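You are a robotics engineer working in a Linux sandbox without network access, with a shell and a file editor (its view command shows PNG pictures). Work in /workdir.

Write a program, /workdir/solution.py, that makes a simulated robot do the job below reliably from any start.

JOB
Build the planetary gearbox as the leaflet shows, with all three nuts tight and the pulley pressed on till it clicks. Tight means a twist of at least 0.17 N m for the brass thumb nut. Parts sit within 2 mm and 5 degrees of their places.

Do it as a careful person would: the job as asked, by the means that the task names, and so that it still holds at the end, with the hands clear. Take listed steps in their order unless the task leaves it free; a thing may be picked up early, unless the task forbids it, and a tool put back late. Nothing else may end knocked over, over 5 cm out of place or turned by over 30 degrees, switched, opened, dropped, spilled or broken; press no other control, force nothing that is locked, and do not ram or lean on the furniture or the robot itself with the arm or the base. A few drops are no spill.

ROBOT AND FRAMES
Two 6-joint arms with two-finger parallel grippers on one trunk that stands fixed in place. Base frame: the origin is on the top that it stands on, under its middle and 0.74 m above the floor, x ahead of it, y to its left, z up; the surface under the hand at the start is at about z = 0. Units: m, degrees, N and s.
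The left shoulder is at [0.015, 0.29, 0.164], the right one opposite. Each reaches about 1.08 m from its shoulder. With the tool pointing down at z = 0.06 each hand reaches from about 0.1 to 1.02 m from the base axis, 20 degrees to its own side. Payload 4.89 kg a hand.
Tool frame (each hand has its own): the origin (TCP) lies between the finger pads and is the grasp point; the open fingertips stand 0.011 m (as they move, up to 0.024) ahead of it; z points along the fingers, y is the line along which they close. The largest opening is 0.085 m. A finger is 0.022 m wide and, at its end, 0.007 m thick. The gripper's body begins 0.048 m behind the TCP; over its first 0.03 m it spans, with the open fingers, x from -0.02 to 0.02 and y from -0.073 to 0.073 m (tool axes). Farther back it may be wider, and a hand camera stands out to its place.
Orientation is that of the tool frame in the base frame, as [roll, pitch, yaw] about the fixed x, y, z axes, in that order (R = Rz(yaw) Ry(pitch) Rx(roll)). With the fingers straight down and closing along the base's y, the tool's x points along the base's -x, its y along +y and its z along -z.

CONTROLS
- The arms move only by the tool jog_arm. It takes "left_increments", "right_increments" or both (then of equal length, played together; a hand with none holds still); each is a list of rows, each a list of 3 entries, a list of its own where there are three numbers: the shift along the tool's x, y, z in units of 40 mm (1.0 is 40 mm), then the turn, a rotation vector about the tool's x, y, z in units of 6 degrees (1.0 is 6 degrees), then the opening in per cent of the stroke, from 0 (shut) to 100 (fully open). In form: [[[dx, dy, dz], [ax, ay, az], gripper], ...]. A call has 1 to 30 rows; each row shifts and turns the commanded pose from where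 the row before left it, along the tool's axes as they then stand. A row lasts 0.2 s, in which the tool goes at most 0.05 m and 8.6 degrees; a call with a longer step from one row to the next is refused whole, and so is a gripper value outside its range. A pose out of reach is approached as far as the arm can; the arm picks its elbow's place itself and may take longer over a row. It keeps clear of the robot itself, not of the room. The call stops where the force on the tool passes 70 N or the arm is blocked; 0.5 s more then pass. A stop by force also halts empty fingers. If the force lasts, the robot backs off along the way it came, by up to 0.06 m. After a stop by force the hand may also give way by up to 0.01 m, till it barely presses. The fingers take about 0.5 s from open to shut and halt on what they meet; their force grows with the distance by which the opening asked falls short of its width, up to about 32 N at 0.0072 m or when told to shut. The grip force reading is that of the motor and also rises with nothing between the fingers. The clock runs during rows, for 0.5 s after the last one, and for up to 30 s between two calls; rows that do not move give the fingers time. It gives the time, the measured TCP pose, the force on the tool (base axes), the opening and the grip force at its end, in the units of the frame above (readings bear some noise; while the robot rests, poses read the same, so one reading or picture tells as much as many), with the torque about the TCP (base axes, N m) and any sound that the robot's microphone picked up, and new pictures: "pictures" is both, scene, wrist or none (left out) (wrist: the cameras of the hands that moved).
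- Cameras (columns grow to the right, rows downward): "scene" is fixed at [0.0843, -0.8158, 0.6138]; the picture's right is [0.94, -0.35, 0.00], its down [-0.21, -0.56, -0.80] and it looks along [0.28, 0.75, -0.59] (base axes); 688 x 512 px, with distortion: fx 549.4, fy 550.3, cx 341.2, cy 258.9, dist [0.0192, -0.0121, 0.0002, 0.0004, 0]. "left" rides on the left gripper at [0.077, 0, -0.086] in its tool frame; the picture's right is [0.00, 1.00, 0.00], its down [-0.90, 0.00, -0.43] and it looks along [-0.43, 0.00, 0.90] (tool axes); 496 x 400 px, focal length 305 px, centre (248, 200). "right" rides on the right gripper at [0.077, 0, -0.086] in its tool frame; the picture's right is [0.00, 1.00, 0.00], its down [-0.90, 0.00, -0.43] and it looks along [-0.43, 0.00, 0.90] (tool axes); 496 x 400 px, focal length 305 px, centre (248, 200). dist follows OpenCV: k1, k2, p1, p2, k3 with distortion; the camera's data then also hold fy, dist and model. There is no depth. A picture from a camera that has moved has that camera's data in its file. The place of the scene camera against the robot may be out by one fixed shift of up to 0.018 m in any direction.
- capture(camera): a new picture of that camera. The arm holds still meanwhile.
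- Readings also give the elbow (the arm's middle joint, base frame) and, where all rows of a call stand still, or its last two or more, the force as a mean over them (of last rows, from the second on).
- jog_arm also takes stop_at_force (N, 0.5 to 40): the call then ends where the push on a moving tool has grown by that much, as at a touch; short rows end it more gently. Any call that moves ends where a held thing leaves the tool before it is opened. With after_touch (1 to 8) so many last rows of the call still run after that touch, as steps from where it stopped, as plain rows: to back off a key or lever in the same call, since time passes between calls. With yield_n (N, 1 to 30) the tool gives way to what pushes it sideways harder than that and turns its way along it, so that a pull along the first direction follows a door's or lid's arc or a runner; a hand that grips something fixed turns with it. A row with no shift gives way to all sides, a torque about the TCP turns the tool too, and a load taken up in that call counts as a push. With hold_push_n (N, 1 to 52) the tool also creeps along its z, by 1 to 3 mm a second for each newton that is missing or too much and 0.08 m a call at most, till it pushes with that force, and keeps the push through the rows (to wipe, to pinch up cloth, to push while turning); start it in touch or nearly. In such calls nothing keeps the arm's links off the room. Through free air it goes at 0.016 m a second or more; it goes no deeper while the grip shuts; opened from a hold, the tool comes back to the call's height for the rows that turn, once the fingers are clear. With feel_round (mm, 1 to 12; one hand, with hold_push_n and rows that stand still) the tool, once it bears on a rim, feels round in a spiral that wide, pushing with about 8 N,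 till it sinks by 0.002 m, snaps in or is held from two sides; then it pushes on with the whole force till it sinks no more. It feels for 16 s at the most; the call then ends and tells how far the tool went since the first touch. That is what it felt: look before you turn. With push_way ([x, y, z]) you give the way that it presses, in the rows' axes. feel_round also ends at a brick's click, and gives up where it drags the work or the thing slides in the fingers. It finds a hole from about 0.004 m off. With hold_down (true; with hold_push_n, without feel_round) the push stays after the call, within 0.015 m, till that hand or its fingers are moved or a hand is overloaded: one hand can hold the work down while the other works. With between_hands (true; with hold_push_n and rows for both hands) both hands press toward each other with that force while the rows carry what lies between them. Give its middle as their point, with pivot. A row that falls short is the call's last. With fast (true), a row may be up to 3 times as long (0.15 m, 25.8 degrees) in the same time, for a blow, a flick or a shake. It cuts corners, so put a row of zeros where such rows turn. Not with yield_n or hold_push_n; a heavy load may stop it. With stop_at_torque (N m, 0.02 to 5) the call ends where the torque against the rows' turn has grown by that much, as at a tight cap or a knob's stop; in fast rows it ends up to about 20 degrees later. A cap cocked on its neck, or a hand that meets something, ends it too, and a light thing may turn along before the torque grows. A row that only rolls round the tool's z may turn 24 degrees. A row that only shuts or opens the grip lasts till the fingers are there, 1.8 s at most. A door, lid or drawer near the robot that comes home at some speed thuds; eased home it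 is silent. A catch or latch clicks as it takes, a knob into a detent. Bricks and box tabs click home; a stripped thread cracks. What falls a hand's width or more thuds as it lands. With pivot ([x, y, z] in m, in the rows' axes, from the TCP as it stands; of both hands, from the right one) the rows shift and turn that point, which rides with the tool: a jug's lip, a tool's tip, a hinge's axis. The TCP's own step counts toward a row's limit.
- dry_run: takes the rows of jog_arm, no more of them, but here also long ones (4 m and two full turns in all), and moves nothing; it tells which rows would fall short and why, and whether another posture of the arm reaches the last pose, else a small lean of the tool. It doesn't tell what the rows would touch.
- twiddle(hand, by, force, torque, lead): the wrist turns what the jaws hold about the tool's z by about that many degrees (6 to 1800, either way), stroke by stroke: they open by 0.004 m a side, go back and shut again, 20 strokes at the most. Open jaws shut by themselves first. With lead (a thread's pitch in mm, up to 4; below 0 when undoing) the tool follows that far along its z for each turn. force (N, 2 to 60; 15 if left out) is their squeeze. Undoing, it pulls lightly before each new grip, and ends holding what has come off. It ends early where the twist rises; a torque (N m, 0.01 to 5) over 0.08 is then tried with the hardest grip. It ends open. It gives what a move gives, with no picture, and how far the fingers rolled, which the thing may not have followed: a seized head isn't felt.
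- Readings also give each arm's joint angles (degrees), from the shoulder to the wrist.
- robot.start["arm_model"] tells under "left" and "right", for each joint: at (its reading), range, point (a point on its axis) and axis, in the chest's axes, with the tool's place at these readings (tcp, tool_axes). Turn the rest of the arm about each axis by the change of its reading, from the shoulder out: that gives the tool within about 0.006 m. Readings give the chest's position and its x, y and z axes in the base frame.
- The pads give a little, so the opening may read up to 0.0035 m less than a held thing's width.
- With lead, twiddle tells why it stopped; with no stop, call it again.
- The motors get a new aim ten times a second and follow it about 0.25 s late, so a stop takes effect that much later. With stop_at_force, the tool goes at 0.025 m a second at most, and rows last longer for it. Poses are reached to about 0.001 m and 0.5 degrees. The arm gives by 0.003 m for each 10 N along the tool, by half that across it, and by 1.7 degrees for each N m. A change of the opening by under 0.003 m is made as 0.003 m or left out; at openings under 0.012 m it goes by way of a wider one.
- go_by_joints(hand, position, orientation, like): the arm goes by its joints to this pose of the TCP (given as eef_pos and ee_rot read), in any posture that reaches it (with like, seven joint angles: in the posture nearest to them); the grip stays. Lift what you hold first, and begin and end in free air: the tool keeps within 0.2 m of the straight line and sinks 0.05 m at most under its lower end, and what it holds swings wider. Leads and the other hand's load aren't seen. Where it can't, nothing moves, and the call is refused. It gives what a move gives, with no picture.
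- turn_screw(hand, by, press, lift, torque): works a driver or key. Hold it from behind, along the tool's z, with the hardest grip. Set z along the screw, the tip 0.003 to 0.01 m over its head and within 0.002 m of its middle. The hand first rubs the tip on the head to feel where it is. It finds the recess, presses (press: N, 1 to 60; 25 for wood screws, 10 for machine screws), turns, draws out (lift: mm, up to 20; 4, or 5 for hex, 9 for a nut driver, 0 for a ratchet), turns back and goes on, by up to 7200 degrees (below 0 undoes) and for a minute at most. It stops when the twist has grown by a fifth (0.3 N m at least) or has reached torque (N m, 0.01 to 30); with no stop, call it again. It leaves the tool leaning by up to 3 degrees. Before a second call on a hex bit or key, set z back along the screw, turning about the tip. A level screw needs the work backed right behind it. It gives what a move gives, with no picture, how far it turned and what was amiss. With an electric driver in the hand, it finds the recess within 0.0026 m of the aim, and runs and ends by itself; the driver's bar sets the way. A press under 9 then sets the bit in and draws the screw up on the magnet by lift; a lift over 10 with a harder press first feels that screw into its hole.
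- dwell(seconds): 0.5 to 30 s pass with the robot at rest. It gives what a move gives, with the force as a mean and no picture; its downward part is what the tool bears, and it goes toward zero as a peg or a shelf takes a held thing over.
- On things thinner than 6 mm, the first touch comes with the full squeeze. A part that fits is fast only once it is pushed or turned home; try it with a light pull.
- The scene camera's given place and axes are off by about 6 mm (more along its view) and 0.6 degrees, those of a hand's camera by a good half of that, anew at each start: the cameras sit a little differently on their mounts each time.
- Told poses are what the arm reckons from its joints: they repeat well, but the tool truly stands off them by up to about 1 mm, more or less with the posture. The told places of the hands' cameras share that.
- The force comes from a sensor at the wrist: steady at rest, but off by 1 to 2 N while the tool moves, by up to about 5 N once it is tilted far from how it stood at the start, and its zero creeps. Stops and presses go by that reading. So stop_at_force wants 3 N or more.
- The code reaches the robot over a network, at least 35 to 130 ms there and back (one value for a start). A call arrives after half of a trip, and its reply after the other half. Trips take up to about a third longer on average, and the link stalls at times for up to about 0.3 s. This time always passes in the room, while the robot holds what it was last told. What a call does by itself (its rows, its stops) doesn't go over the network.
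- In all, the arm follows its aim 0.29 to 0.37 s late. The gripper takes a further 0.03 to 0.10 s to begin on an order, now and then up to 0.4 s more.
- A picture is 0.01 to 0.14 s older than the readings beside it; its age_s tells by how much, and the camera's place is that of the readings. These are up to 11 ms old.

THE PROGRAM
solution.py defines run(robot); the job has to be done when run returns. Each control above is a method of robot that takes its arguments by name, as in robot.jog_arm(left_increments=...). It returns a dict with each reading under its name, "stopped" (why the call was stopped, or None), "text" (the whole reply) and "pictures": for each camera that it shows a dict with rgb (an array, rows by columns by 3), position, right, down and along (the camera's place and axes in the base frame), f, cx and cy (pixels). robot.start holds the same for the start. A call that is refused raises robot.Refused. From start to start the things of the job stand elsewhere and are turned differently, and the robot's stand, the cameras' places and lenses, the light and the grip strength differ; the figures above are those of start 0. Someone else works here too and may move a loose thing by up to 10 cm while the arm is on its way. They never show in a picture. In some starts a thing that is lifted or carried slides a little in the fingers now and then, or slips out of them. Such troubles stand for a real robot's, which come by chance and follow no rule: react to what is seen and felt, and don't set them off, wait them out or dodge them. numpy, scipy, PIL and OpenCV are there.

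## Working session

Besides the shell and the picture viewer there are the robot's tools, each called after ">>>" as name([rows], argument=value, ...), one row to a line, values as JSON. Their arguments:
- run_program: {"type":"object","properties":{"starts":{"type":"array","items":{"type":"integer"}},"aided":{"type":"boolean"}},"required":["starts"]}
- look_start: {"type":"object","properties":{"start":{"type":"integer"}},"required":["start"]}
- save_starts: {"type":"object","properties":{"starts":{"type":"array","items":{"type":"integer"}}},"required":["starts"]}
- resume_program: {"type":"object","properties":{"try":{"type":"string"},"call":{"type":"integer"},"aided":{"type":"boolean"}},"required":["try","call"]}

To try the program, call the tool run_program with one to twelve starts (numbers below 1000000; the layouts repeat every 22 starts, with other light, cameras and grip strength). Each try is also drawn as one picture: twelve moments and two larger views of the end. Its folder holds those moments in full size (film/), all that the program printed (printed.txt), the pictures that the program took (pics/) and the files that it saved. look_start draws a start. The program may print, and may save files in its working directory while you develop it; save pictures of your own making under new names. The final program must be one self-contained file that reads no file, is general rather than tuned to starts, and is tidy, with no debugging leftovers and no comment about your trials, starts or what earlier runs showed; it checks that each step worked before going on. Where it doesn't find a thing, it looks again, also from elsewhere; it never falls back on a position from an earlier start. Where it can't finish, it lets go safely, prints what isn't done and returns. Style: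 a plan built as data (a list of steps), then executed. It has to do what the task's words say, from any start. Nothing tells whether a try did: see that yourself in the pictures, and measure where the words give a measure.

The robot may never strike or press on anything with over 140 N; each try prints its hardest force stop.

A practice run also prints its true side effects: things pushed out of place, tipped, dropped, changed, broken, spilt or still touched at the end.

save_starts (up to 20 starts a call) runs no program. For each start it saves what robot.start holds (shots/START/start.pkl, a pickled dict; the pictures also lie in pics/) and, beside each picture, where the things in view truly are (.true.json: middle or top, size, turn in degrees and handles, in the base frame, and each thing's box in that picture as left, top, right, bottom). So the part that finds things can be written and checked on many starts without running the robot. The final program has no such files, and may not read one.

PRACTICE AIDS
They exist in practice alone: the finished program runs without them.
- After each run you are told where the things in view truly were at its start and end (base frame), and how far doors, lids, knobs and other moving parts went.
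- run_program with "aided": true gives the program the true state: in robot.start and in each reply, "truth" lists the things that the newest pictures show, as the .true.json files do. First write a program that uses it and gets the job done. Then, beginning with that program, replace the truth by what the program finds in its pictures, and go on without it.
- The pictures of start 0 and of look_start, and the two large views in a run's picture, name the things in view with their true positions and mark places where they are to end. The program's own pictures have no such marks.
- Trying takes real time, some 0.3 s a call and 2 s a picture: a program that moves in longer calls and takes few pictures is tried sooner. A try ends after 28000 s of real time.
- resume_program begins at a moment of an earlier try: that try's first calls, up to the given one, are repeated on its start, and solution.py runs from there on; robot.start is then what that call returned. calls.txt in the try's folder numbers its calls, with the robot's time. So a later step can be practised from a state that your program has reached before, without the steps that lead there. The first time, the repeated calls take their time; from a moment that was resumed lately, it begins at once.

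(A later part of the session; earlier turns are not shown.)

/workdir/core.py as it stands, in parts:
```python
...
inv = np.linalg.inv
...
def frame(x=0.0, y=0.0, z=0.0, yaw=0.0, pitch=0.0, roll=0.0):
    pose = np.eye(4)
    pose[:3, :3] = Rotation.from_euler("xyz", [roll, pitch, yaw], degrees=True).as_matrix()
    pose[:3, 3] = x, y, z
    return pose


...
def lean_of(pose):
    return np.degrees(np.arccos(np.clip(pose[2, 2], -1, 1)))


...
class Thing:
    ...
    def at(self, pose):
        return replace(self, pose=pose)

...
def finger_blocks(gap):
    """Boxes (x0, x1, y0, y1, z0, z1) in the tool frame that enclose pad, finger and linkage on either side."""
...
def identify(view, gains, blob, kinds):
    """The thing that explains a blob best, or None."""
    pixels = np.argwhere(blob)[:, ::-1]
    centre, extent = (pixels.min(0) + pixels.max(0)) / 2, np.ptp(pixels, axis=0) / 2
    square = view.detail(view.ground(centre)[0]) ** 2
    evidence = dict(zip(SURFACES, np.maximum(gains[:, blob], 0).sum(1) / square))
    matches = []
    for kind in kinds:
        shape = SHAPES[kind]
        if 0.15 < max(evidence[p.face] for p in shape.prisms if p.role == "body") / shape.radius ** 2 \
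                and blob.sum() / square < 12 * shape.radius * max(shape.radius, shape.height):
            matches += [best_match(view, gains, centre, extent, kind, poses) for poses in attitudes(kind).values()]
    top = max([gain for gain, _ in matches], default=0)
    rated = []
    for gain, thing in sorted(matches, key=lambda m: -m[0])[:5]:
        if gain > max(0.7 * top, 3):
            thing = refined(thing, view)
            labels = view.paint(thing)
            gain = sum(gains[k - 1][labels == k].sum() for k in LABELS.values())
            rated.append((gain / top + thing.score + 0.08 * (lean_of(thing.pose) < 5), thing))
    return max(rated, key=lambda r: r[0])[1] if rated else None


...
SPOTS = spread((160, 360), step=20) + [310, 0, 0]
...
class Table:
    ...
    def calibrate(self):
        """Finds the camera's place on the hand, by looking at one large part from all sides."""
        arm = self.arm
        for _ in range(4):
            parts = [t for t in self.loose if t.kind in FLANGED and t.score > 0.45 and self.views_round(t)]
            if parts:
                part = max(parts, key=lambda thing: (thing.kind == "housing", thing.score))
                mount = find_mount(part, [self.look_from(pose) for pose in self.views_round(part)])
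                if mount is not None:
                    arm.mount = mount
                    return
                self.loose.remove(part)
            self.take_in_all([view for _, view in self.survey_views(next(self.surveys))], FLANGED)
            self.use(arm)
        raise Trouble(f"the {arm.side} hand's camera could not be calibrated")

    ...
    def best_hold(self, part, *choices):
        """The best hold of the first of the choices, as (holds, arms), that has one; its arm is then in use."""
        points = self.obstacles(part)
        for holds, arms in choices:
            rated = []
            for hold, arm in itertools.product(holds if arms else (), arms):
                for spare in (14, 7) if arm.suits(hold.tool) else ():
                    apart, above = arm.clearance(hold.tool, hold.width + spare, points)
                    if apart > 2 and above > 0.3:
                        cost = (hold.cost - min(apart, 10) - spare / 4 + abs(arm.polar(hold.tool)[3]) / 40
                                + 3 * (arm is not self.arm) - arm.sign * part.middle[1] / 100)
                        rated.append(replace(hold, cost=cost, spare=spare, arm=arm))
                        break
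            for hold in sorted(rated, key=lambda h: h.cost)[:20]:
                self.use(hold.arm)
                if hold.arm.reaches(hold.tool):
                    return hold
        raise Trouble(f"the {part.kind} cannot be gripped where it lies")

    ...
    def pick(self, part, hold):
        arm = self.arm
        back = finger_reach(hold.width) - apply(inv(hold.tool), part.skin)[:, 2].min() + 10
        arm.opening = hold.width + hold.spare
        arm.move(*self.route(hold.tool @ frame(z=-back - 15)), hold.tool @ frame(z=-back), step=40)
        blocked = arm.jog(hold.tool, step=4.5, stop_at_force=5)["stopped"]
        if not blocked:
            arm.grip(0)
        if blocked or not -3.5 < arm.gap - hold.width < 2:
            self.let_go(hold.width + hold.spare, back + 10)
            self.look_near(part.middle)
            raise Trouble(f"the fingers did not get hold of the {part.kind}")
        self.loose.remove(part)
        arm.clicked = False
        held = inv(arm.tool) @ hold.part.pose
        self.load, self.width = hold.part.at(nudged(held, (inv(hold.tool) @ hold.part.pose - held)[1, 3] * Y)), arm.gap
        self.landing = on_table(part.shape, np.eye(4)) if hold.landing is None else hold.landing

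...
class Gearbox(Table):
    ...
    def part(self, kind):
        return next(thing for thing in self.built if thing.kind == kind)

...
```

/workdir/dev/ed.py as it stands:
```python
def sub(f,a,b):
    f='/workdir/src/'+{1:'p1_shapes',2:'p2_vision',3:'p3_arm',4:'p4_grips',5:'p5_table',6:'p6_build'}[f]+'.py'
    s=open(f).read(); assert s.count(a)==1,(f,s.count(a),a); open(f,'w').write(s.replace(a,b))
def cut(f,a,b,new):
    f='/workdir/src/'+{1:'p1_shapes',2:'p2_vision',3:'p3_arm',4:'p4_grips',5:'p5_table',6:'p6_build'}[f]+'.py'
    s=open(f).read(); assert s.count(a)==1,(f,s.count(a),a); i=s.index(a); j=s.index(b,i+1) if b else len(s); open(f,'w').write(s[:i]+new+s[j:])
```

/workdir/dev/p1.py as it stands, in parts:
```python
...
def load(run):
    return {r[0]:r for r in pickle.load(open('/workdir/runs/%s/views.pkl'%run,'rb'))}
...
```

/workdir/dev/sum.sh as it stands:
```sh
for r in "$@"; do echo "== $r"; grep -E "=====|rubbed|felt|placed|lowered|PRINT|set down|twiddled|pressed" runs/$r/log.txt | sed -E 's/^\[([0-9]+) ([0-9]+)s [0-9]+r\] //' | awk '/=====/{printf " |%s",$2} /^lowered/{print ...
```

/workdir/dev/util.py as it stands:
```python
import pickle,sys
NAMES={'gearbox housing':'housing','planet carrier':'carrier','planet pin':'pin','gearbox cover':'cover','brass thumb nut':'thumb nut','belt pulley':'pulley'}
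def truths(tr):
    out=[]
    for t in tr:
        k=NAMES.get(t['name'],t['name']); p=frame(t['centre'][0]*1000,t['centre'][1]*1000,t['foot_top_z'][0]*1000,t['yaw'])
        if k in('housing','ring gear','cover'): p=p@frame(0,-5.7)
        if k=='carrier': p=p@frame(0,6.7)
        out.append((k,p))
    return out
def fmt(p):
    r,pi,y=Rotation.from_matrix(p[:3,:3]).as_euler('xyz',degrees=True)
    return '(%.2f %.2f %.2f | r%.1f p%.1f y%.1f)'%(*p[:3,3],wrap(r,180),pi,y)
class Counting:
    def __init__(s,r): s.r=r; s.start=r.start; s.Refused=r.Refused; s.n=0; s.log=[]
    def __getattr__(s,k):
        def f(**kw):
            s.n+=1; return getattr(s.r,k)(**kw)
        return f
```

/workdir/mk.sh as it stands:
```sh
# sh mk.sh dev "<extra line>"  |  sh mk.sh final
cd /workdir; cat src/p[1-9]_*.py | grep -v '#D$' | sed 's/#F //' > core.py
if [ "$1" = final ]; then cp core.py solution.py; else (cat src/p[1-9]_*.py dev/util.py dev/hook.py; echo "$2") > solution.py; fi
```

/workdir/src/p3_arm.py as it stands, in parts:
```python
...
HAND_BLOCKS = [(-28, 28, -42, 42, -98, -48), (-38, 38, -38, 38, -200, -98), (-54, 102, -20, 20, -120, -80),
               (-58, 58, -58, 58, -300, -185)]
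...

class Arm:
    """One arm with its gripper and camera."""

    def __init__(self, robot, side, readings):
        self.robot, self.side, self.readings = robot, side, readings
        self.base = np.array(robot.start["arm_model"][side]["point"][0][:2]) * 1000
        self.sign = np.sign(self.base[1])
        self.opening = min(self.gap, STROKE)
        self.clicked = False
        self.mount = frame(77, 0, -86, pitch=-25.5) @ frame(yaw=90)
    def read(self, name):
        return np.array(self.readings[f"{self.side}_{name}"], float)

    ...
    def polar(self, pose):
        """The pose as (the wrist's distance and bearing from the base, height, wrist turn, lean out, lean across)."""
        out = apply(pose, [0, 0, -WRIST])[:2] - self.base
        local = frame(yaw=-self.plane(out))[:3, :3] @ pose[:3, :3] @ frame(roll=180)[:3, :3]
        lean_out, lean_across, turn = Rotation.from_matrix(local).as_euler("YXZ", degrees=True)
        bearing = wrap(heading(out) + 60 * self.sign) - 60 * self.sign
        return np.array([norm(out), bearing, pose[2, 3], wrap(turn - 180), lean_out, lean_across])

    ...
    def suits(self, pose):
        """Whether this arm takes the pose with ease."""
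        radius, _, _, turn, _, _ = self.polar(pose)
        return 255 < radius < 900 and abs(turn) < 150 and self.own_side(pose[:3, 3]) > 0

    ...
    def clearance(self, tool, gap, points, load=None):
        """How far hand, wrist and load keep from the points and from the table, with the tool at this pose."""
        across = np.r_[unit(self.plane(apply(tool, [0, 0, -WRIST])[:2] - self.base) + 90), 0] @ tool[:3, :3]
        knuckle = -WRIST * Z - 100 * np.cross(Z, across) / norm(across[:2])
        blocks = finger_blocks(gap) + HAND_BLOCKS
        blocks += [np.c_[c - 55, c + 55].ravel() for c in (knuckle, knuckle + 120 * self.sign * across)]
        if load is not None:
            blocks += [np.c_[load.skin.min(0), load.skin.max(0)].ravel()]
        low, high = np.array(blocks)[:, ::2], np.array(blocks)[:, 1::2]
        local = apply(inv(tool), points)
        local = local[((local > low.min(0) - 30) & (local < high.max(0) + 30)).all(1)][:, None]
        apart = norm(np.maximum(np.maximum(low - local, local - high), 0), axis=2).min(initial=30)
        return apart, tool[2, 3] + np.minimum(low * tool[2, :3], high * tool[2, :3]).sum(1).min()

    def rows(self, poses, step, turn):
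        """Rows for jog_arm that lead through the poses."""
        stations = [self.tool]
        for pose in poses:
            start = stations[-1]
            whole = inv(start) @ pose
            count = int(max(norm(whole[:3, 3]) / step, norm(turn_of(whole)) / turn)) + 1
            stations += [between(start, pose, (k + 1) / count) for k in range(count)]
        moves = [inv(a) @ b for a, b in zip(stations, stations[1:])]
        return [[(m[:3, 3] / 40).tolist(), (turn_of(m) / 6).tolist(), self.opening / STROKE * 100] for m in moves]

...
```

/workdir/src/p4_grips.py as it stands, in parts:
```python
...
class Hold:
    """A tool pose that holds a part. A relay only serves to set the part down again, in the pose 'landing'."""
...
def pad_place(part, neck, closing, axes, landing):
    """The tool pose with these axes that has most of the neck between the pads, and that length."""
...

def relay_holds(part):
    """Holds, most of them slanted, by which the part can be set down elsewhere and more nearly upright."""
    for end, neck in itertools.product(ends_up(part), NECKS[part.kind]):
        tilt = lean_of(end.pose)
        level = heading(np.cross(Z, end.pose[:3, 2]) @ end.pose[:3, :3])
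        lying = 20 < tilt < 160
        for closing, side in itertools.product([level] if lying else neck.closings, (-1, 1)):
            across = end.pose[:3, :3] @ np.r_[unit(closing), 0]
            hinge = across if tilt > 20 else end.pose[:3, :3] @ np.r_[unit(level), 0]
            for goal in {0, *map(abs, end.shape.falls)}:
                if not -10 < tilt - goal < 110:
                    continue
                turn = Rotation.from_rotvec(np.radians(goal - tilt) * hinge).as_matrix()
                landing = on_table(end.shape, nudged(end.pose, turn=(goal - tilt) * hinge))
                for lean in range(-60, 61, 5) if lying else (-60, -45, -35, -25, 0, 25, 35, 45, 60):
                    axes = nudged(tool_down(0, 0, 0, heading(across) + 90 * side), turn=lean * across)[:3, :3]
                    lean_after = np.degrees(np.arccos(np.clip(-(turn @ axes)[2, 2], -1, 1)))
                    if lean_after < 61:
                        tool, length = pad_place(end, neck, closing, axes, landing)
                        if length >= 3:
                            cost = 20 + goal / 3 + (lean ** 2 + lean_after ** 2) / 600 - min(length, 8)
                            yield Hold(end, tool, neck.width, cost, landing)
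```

```bash
cd /workdir/dev; python3 - <<'E'
from ed import *
sub(3,'''class Arm:
    """One arm''','''def lowest(tool, blocks):
    """The height of the lowest corner of boxes that ride on the tool."""
    return tool[2, 3] + (np.reshape(blocks, (-1, 3, 2)) * tool[2, :3, None]).min(2).sum(1).min()


class Arm:
    """One arm''')
sub(3,'''        return apart, tool[2, 3] + np.minimum(low * tool[2, :3], high * tool[2, :3]).sum(1).min()
''','''        return apart, lowest(tool, blocks)
''')
sub(4,'''                    if lean_after < 61:
                        tool, length = pad_place(end, neck, closing, axes, landing)
                        if length >= 3:
                            cost = 20 + goal / 3 + (lean ** 2 + lean_after ** 2) / 600 - min(length, 8)
                            yield Hold(end, tool, neck.width, cost, landing)
''','''                    if lean_after > 61:
                        continue
                    tool, length = pad_place(end, neck, closing, axes, landing)
                    tools = tool, landing @ inv(end.pose) @ tool
                    if length >= 3 and min(lowest(t, finger_blocks(neck.width + 12) + HAND_BLOCKS) for t in tools) > 0.3:
                        cost = 20 + goal / 3 + (lean ** 2 + lean_after ** 2) / 600 - min(length, 8)
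                        yield Hold(end, tool, neck.width, cost, landing)
''')
sub(4,'''def relay_holds(part):''','''def relay_holds(part):''')
s=open('/workdir/src/p4_grips.py').read().rstrip('\n')+'''


def righting_holds(part):
    """The few best holds by which a part that has fallen over can be turned more nearly upright."""
    holds = [hold for hold in relay_holds(part) if lean_of(hold.landing) < lean_of(hold.part.pose) - 20]
    return sorted(holds, key=lambda hold: hold.cost)[:4]

'''
open('/workdir/src/p4_grips.py','w').write(s)
sub(5,'''        rated = []
        for k, yaw in itertools.product(np.argsort(costs)[:12], range(0, 360, 30)):
            pose = frame(*SPOTS[k], yaw) @ self.landing
            tool = pose @ inv(load.pose)
            if arm.suits(tool):
                apart, above = arm.clearance(tool, self.width + 12, points)
                if apart > 6 and above > 0.3:
                    rated.append((costs[k] + abs(arm.polar(tool)[3] - arm.polar(arm.tool)[3]) - 5 * apart, pose, tool))
''','''        next_holds, rated = righting_holds(load.at(self.landing)), []
        for k, yaw in itertools.product(np.argsort(costs)[:24], range(0, 360, 30)):
            spot = frame(*SPOTS[k], yaw)
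            tool = spot @ self.landing @ inv(load.pose)
            apart = arm.room(tool, self.width + 12, points)
            if apart > 6:
                stuck = all(a.room(spot @ h.tool, h.width + 14, points) < 6 for a in self.arms for h in next_holds)
                twist = abs(arm.polar(tool)[3] - arm.polar(arm.tool)[3])
                rated.append((costs[k] + twist - 5 * apart + 500 * stuck, spot @ self.landing, tool))
''')
sub(3,'''    def rows(self, poses, step, turn):''','''    def room(self, tool, gap, points):
        """How far the hand keeps from the points at this pose; 0 if the pose is too low or does not suit the arm."""
        apart, above = self.clearance(tool, gap, points) if self.suits(tool) else (0, 0)
        return apart * (above > 0.3)

    def rows(self, poses, step, turn):''')
sub(5,'''                for spare in (14, 7) if arm.suits(hold.tool) else ():
                    apart, above = arm.clearance(hold.tool, hold.width + spare, points)
                    if apart > 2 and above > 0.3:
''','''                for spare in (14, 7):
                    apart = arm.room(hold.tool, hold.width + spare, points)
                    if apart > 2:
''')
E
cd ..; sh mk.sh dev ""; cd dev; export OMP_NUM_THREADS=1 OPENBLAS_NUM_THREADS=1; (timeout 570 python3 reh.py -d 2 -t 0 1 2 3 4 5 6 7 8 9 10 > ../v/r0.txt 2>&1 & timeout 570 python3 reh.py -d 2 -t 11 12 13 14 15 16 17 18 19 20 21 > ../v/r1.txt 2>&1; wait); cat ../v/r0.txt ../v/r1.txt | sed -E 's/\[[a-z ]*: the /[/g' | cut -c1-620
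```

```text
0  (49s)
1 13:{356,-25 r48}[thumb nut cannot be gripped where i]FAIL@356,-25 (66s)
2  (53s)
3  (60s)
4  (46s)
5 15:{410,-56 r90}[small bearing cannot be gripped]FAIL@410,-56 (99s)
6 1:{148,281 r90}[large bearing cannot be gripped]FAIL@148,281 (46s)
7 1:{85,15 r90}[large bearing cannot be gripped]FAIL@85,15 (37s)
8  (34s)
9  (24s)
10  (28s)
11  (73s)
12  (59s)
13  (34s)
14 4:{165,217 r90}[pin cannot be gripped where it lies; tryi]FAIL@319,168 (65s)
15  (56s)
16 13:{77,9 r180}[thumb nut cannot be gripped where i]FAIL@5,-63 14:{71,-11 r48}[thumb nut cannot be gripped where i]FAIL@71,-11 (62s)
17 14:{492,76 r90}[thumb nut cannot be gripped where i]FAIL@492,76 (52s)
18  (52s)
19 4:{177,5 r90}[pin cannot be gripped where it lies; tryi]FAIL@177,5 (44s)
20  (32s)
21  (34s)
```

```bash
cd /workdir; sh dev/sum.sh 020_start0 020_start4 020_start10 020_start30 020_start37 020_start7 020_start9 020_start11 | cut -c1-1100; sed -n '/===== 1 /,/===== 2 /p' runs/020_start0/log.txt runs/020_start11/log.txt | grep -E "lowered|rubbed|felt|placed" | cut -c1-260
```

```text
== 020_start0
 |0 |1 [large bearing: the fingers did not get hold of the large bea] L-3.7 R L-3.1 R L-3.0 FEEL L0.7 P0.91 |2 relay L-16.3 R L2.0 P0.79 |3 L2.1 P0.42 |4 L1.1 P0.42 P0.8 |5 L1.0 P0.68 |6 L-36.4 R L0.2 P0.8 |7 L0.2 P0.67 |8 L-0.0 P0.69 |9 L0.2 P0.67 |10 L0.2 P0.67 |11 L-23.3 R L-8.2 R L1.6 P0.77 |12 relay L-0.2 P0.8 |13 relay L-0.7 P0.83 |14 L-0.1 P0.79 |15 L-8.9 R L-4.0 R L-3.8 R L0.1 P0.84 |16 L-0.0 P0.85 |17 F20 [The gearbox is built.]
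== 020_start4
 |0 |1 L-4.4 R L-2.4 R L-2.5 R L-2.2 FEEL L-0.3 P0.89 |2 L-16.7 R L1.3 P0.74 |3 relay relay relay L0.4 P0.37 P0.74 |4 relay relay relay L0.7 P0.53 |5 L1.4 P0.61 |6 L-37.2 R L-19.4 R L0.3 P0.76 |7 L-0.0 P0.67 |8 L0.0 P0.65 |9 L0.1 P0.62 |10 relay L-12.0 R L0.1 P0.61 |11 L0.7 P0.74 |12 relay L-0.2 P0.74 |13 L0.1 P0.86 |14 L-0.1 P0.77 |15 L-0.2 P0.81 |16 L0.3 P0.82 |17 F20 [The gearbox is built.]
== 020_start10
 |0 |1 L-4.4 R L-0.1 P0.88 |2 relay L1.4 P0.78 |3 relay relay L0.9 P0.58 |4 L0.5 P0.38 P0.64 |5 L1.0 P0.49 |6 [ring gear: the fingers did not get hold of the ring gear; tr] [ring gear: the ring gear is not where it was; trying again] L-0.3 P0.71 |7 L-11.2 R L-0.1 P0.59 |8 relay L-0.0 P0.62 |9 L-0.1 P0.66 |10 L0.0 P0.71 |11 L0.5 P0.77 |12 L-0.1 P0.8 |13 L-0.5 P0.82 |14 L0.0 P0.82 |15 L0.0 P0.87 |16 L-0.0 P0.85 |17 F20 [The gearbox is built.]
== 020_start30
 |0 relay relay |1 L0.3 P0.88 |2 [carrier: the fingers did not get hold of the carrier; trying] [carrier: the carrier is not where it was; trying again] L1.7 P0.77 |3 L0.5 P0.61 |4 L0.7 P0.33 P0.58 |5 L0.9 P0.76 |6 relay L-0.3 P0.72 |7 L0.2 P0.6 |8 L-0.0 P0.66 |9 L0.1 P0.63 |10 L-12.0 R L-0.1 P0.58 |11 relay L0.6 P0.68 |12 L-0.5 P0.77 |13 L-0.2 P0.75 |14 L-0.3 P0.75 |15 relay L-3.9 R L0.1 P0.82 |16 relay [pulley: the pulley is not where it was; trying again] L-9.0 R L0.3 P0.78 |17 F20 [The gearbox is built.]
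== 020_start37
 |0 |1 [large bearing: the fingers did not get hold of the large bea] L-4.2 R L-3.2 R L-3.2 FEEL L0.3 P0.92 |2 L2.0 P0.81 |3 L1.2 P0.74 |4 relay relay L0.8 P0.43 |5 L1.1 P0.41 P0.77 |6 L-0.3 P0.76 |7 L0.2 P0.61 |8 L-0.0 P0.64 |9 relay L0.3 P0.67 |10 L-0.2 P0.66 |11 L0.3 P0.75 |12 L-0.2 P0.77 |13 relay L-0.4 P0.79 |14 L0.2 P0.78 |15 [small bearing: the small bearing cannot be gripped where it ] [small bearing: the small bearing cannot be gripped where it ] [small bearing: the small bearing cannot be gripped where it ] [small bearing: the small bearing cannot be gripped where it ] [small bearing: the small bearing cannot be gripped where it ] [small bearing: the small bearing cannot be gripped where it ] [small bearing: the small bearing cannot be gripped where it ] [small bearing: the small bearing cannot be gripped where it ] [small bearing: the small bearing cannot be gripped where it ] [small bearing: the small bearing cannot be gripped where it ] [small bearing: the small bearing cannot be gripped where it ] [small bearing: the small bearing cannot be gripped where it ] [Stopped: 
== 020_start7
 |0 |1 relay L-3.7 R L-0.1 P0.89 |2 relay L1.5 P0.79 |3 relay L-4.4 R L0.7 P0.67 |4 L1.0 P0.34 P0.73 |5 [pin: the pin cannot be gripped where it lies; trying again] [pin: the pin cannot be gripped where it lies; trying again] [pin: the pin cannot be gripped where it lies; trying again] [pin: the pin cannot be gripped where it lies; trying again] [pin: the pin cannot be gripped where it lies; trying again] [pin: the pin cannot be gripped where it lies; trying again] [pin: the pin cannot be gripped where it lies; trying again] [pin: the pin cannot be gripped where it lies; trying again] [pin: the pin cannot be gripped where it lies; trying again] [pin: the pin cannot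 be gripped where it lies; trying again] [pin: the pin cannot be gripped where it lies; trying again] [pin: the pin cannot be gripped where it lies; trying again] [Stopped: the pin cannot be gripped where it lies. Not done: ]
== 020_start9
 |0 |1 L-4.3 R L-0.1 P0.91 |2 L0.8 P0.81 |3 L1.2 P0.51 |4 L1.5 P0.38 P0.81 |5 [Stopped: no pin is to be seen. Not done: pin, ring gear, pla]
== 020_start11
 |0 |1 L-4.3 R L-2.6 R L-2.5 R L-2.0 FEEL L0.6 P0.87 |2 [Stopped: no carrier is to be seen. Not done: carrier, pin, p]
[38 136s 130r] lowered (0.20 -0.04 -3.70 | r0.5 p0.1 y0.2) [ 0.1 -0.1 -1.1]
[39 139s 133r] rubbed 0.7 (-0.13 -0.18 -0.60 | r-0.1 p-0.1 y-0.0) [-1.4  1.3  4.5]
[40 141s 135r] lowered (0.17 -0.18 -3.10 | r0.4 p0.0 y0.2) [-0.2  0.   0.5]
[41 144s 138r] rubbed 1.4 (0.04 -0.08 -0.20 | r0.1 p-0.0 y0.0) [-1.7  1.4  7.6]
[42 145s 139r] lowered (0.17 -0.18 -3.00 | r0.4 p0.0 y0.2) [ 0.  -0.2  0.3]
[43 153s 148r] felt (0.99 -0.37 0.70 | r0.3 p-0.6 y-0.0) ['the left tool went since the first touch: [-0.0006, 0.0006, -0.0035]', 'stopped in row 3 (left hand): it sank and bears again, or is held from two sides; the commanded pose is now the measured one']
[44 154s 150r] lowered (0.99 -0.37 0.70 | r0.3 p-0.7 y-0.0) [-0.6 -0.2  3.5]
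[47 159s 154r] placed (0.08 0.39 -0.08 | r-0.0 p-0.0 y0.0) 0.91 ([0.401, -0.027, 0.014], [0.008, 0.02], -171.0, 0)
[30 117s 119r] lowered (0.46 0.15 -4.30 | r-0.0 p0.1 y0.3) [ 0.4  0.4 -1.1]
[31 121s 122r] rubbed 0.7 (-0.06 0.69 -0.60 | r-0.0 p-0.1 y0.0) [-0.6 -2.1  5.1]
[32 122s 124r] lowered (0.51 0.33 -2.60 | r-0.1 p0.2 y0.3) [-0.4 -0.7  0. ]
[33 125s 127r] rubbed 0.7 (0.11 0.15 -0.20 | r0.1 p-0.0 y0.0) [-2.  -4.   3.7]
[34 127s 129r] lowered (0.61 0.31 -2.50 | r-0.0 p-0.1 y0.3) [-0.3 -1.   0.7]
[35 130s 132r] rubbed 1.4 (0.12 0.02 -0.30 | r-0.2 p0.1 y-0.0) [-3.  -5.1  9.1]
[36 131s 133r] lowered (0.61 0.31 -2.00 | r-0.0 p-0.1 y0.3) [0.7 0.5 0.1]
[37 141s 143r] felt (0.15 0.53 0.60 | r0.1 p0.5 y-1.2) ['the right tool went since the first touch: [-0.0002, 0.0005, -0.0024]', 'stopped in row 3 (right hand): it sank and bears again, or is held from two sides; the commanded pose is now the measured one']
[38 142s 145r] lowered (0.15 0.53 0.60 | r0.1 p0.5 y-1.2) [ 1.  -0.2  0.5]
[41 147s 148r] placed (-0.22 0.14 0.04 | r0.1 p-0.2 y-0.0) 0.87 ([0.269, 0.01, 0.014], [0.008, 0.02], -141.0, 0)
```

```bash
cd /workdir/dev; python3 - <<'E'
from ed import *
sub(5,'''        if blocked or not -3.5 < arm.gap - hold.width < 2:
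''','''        self.loose.remove(part)
        if blocked or not -3.5 < arm.gap - hold.width < 2:
''')
sub(5,'''        self.loose.remove(part)
        arm.clicked = False
''','''        arm.clicked = False
''')
E
cd ..
sh mk.sh dev "QUICK()"; python3 -c "import solution"
```

```text
(no output)
```

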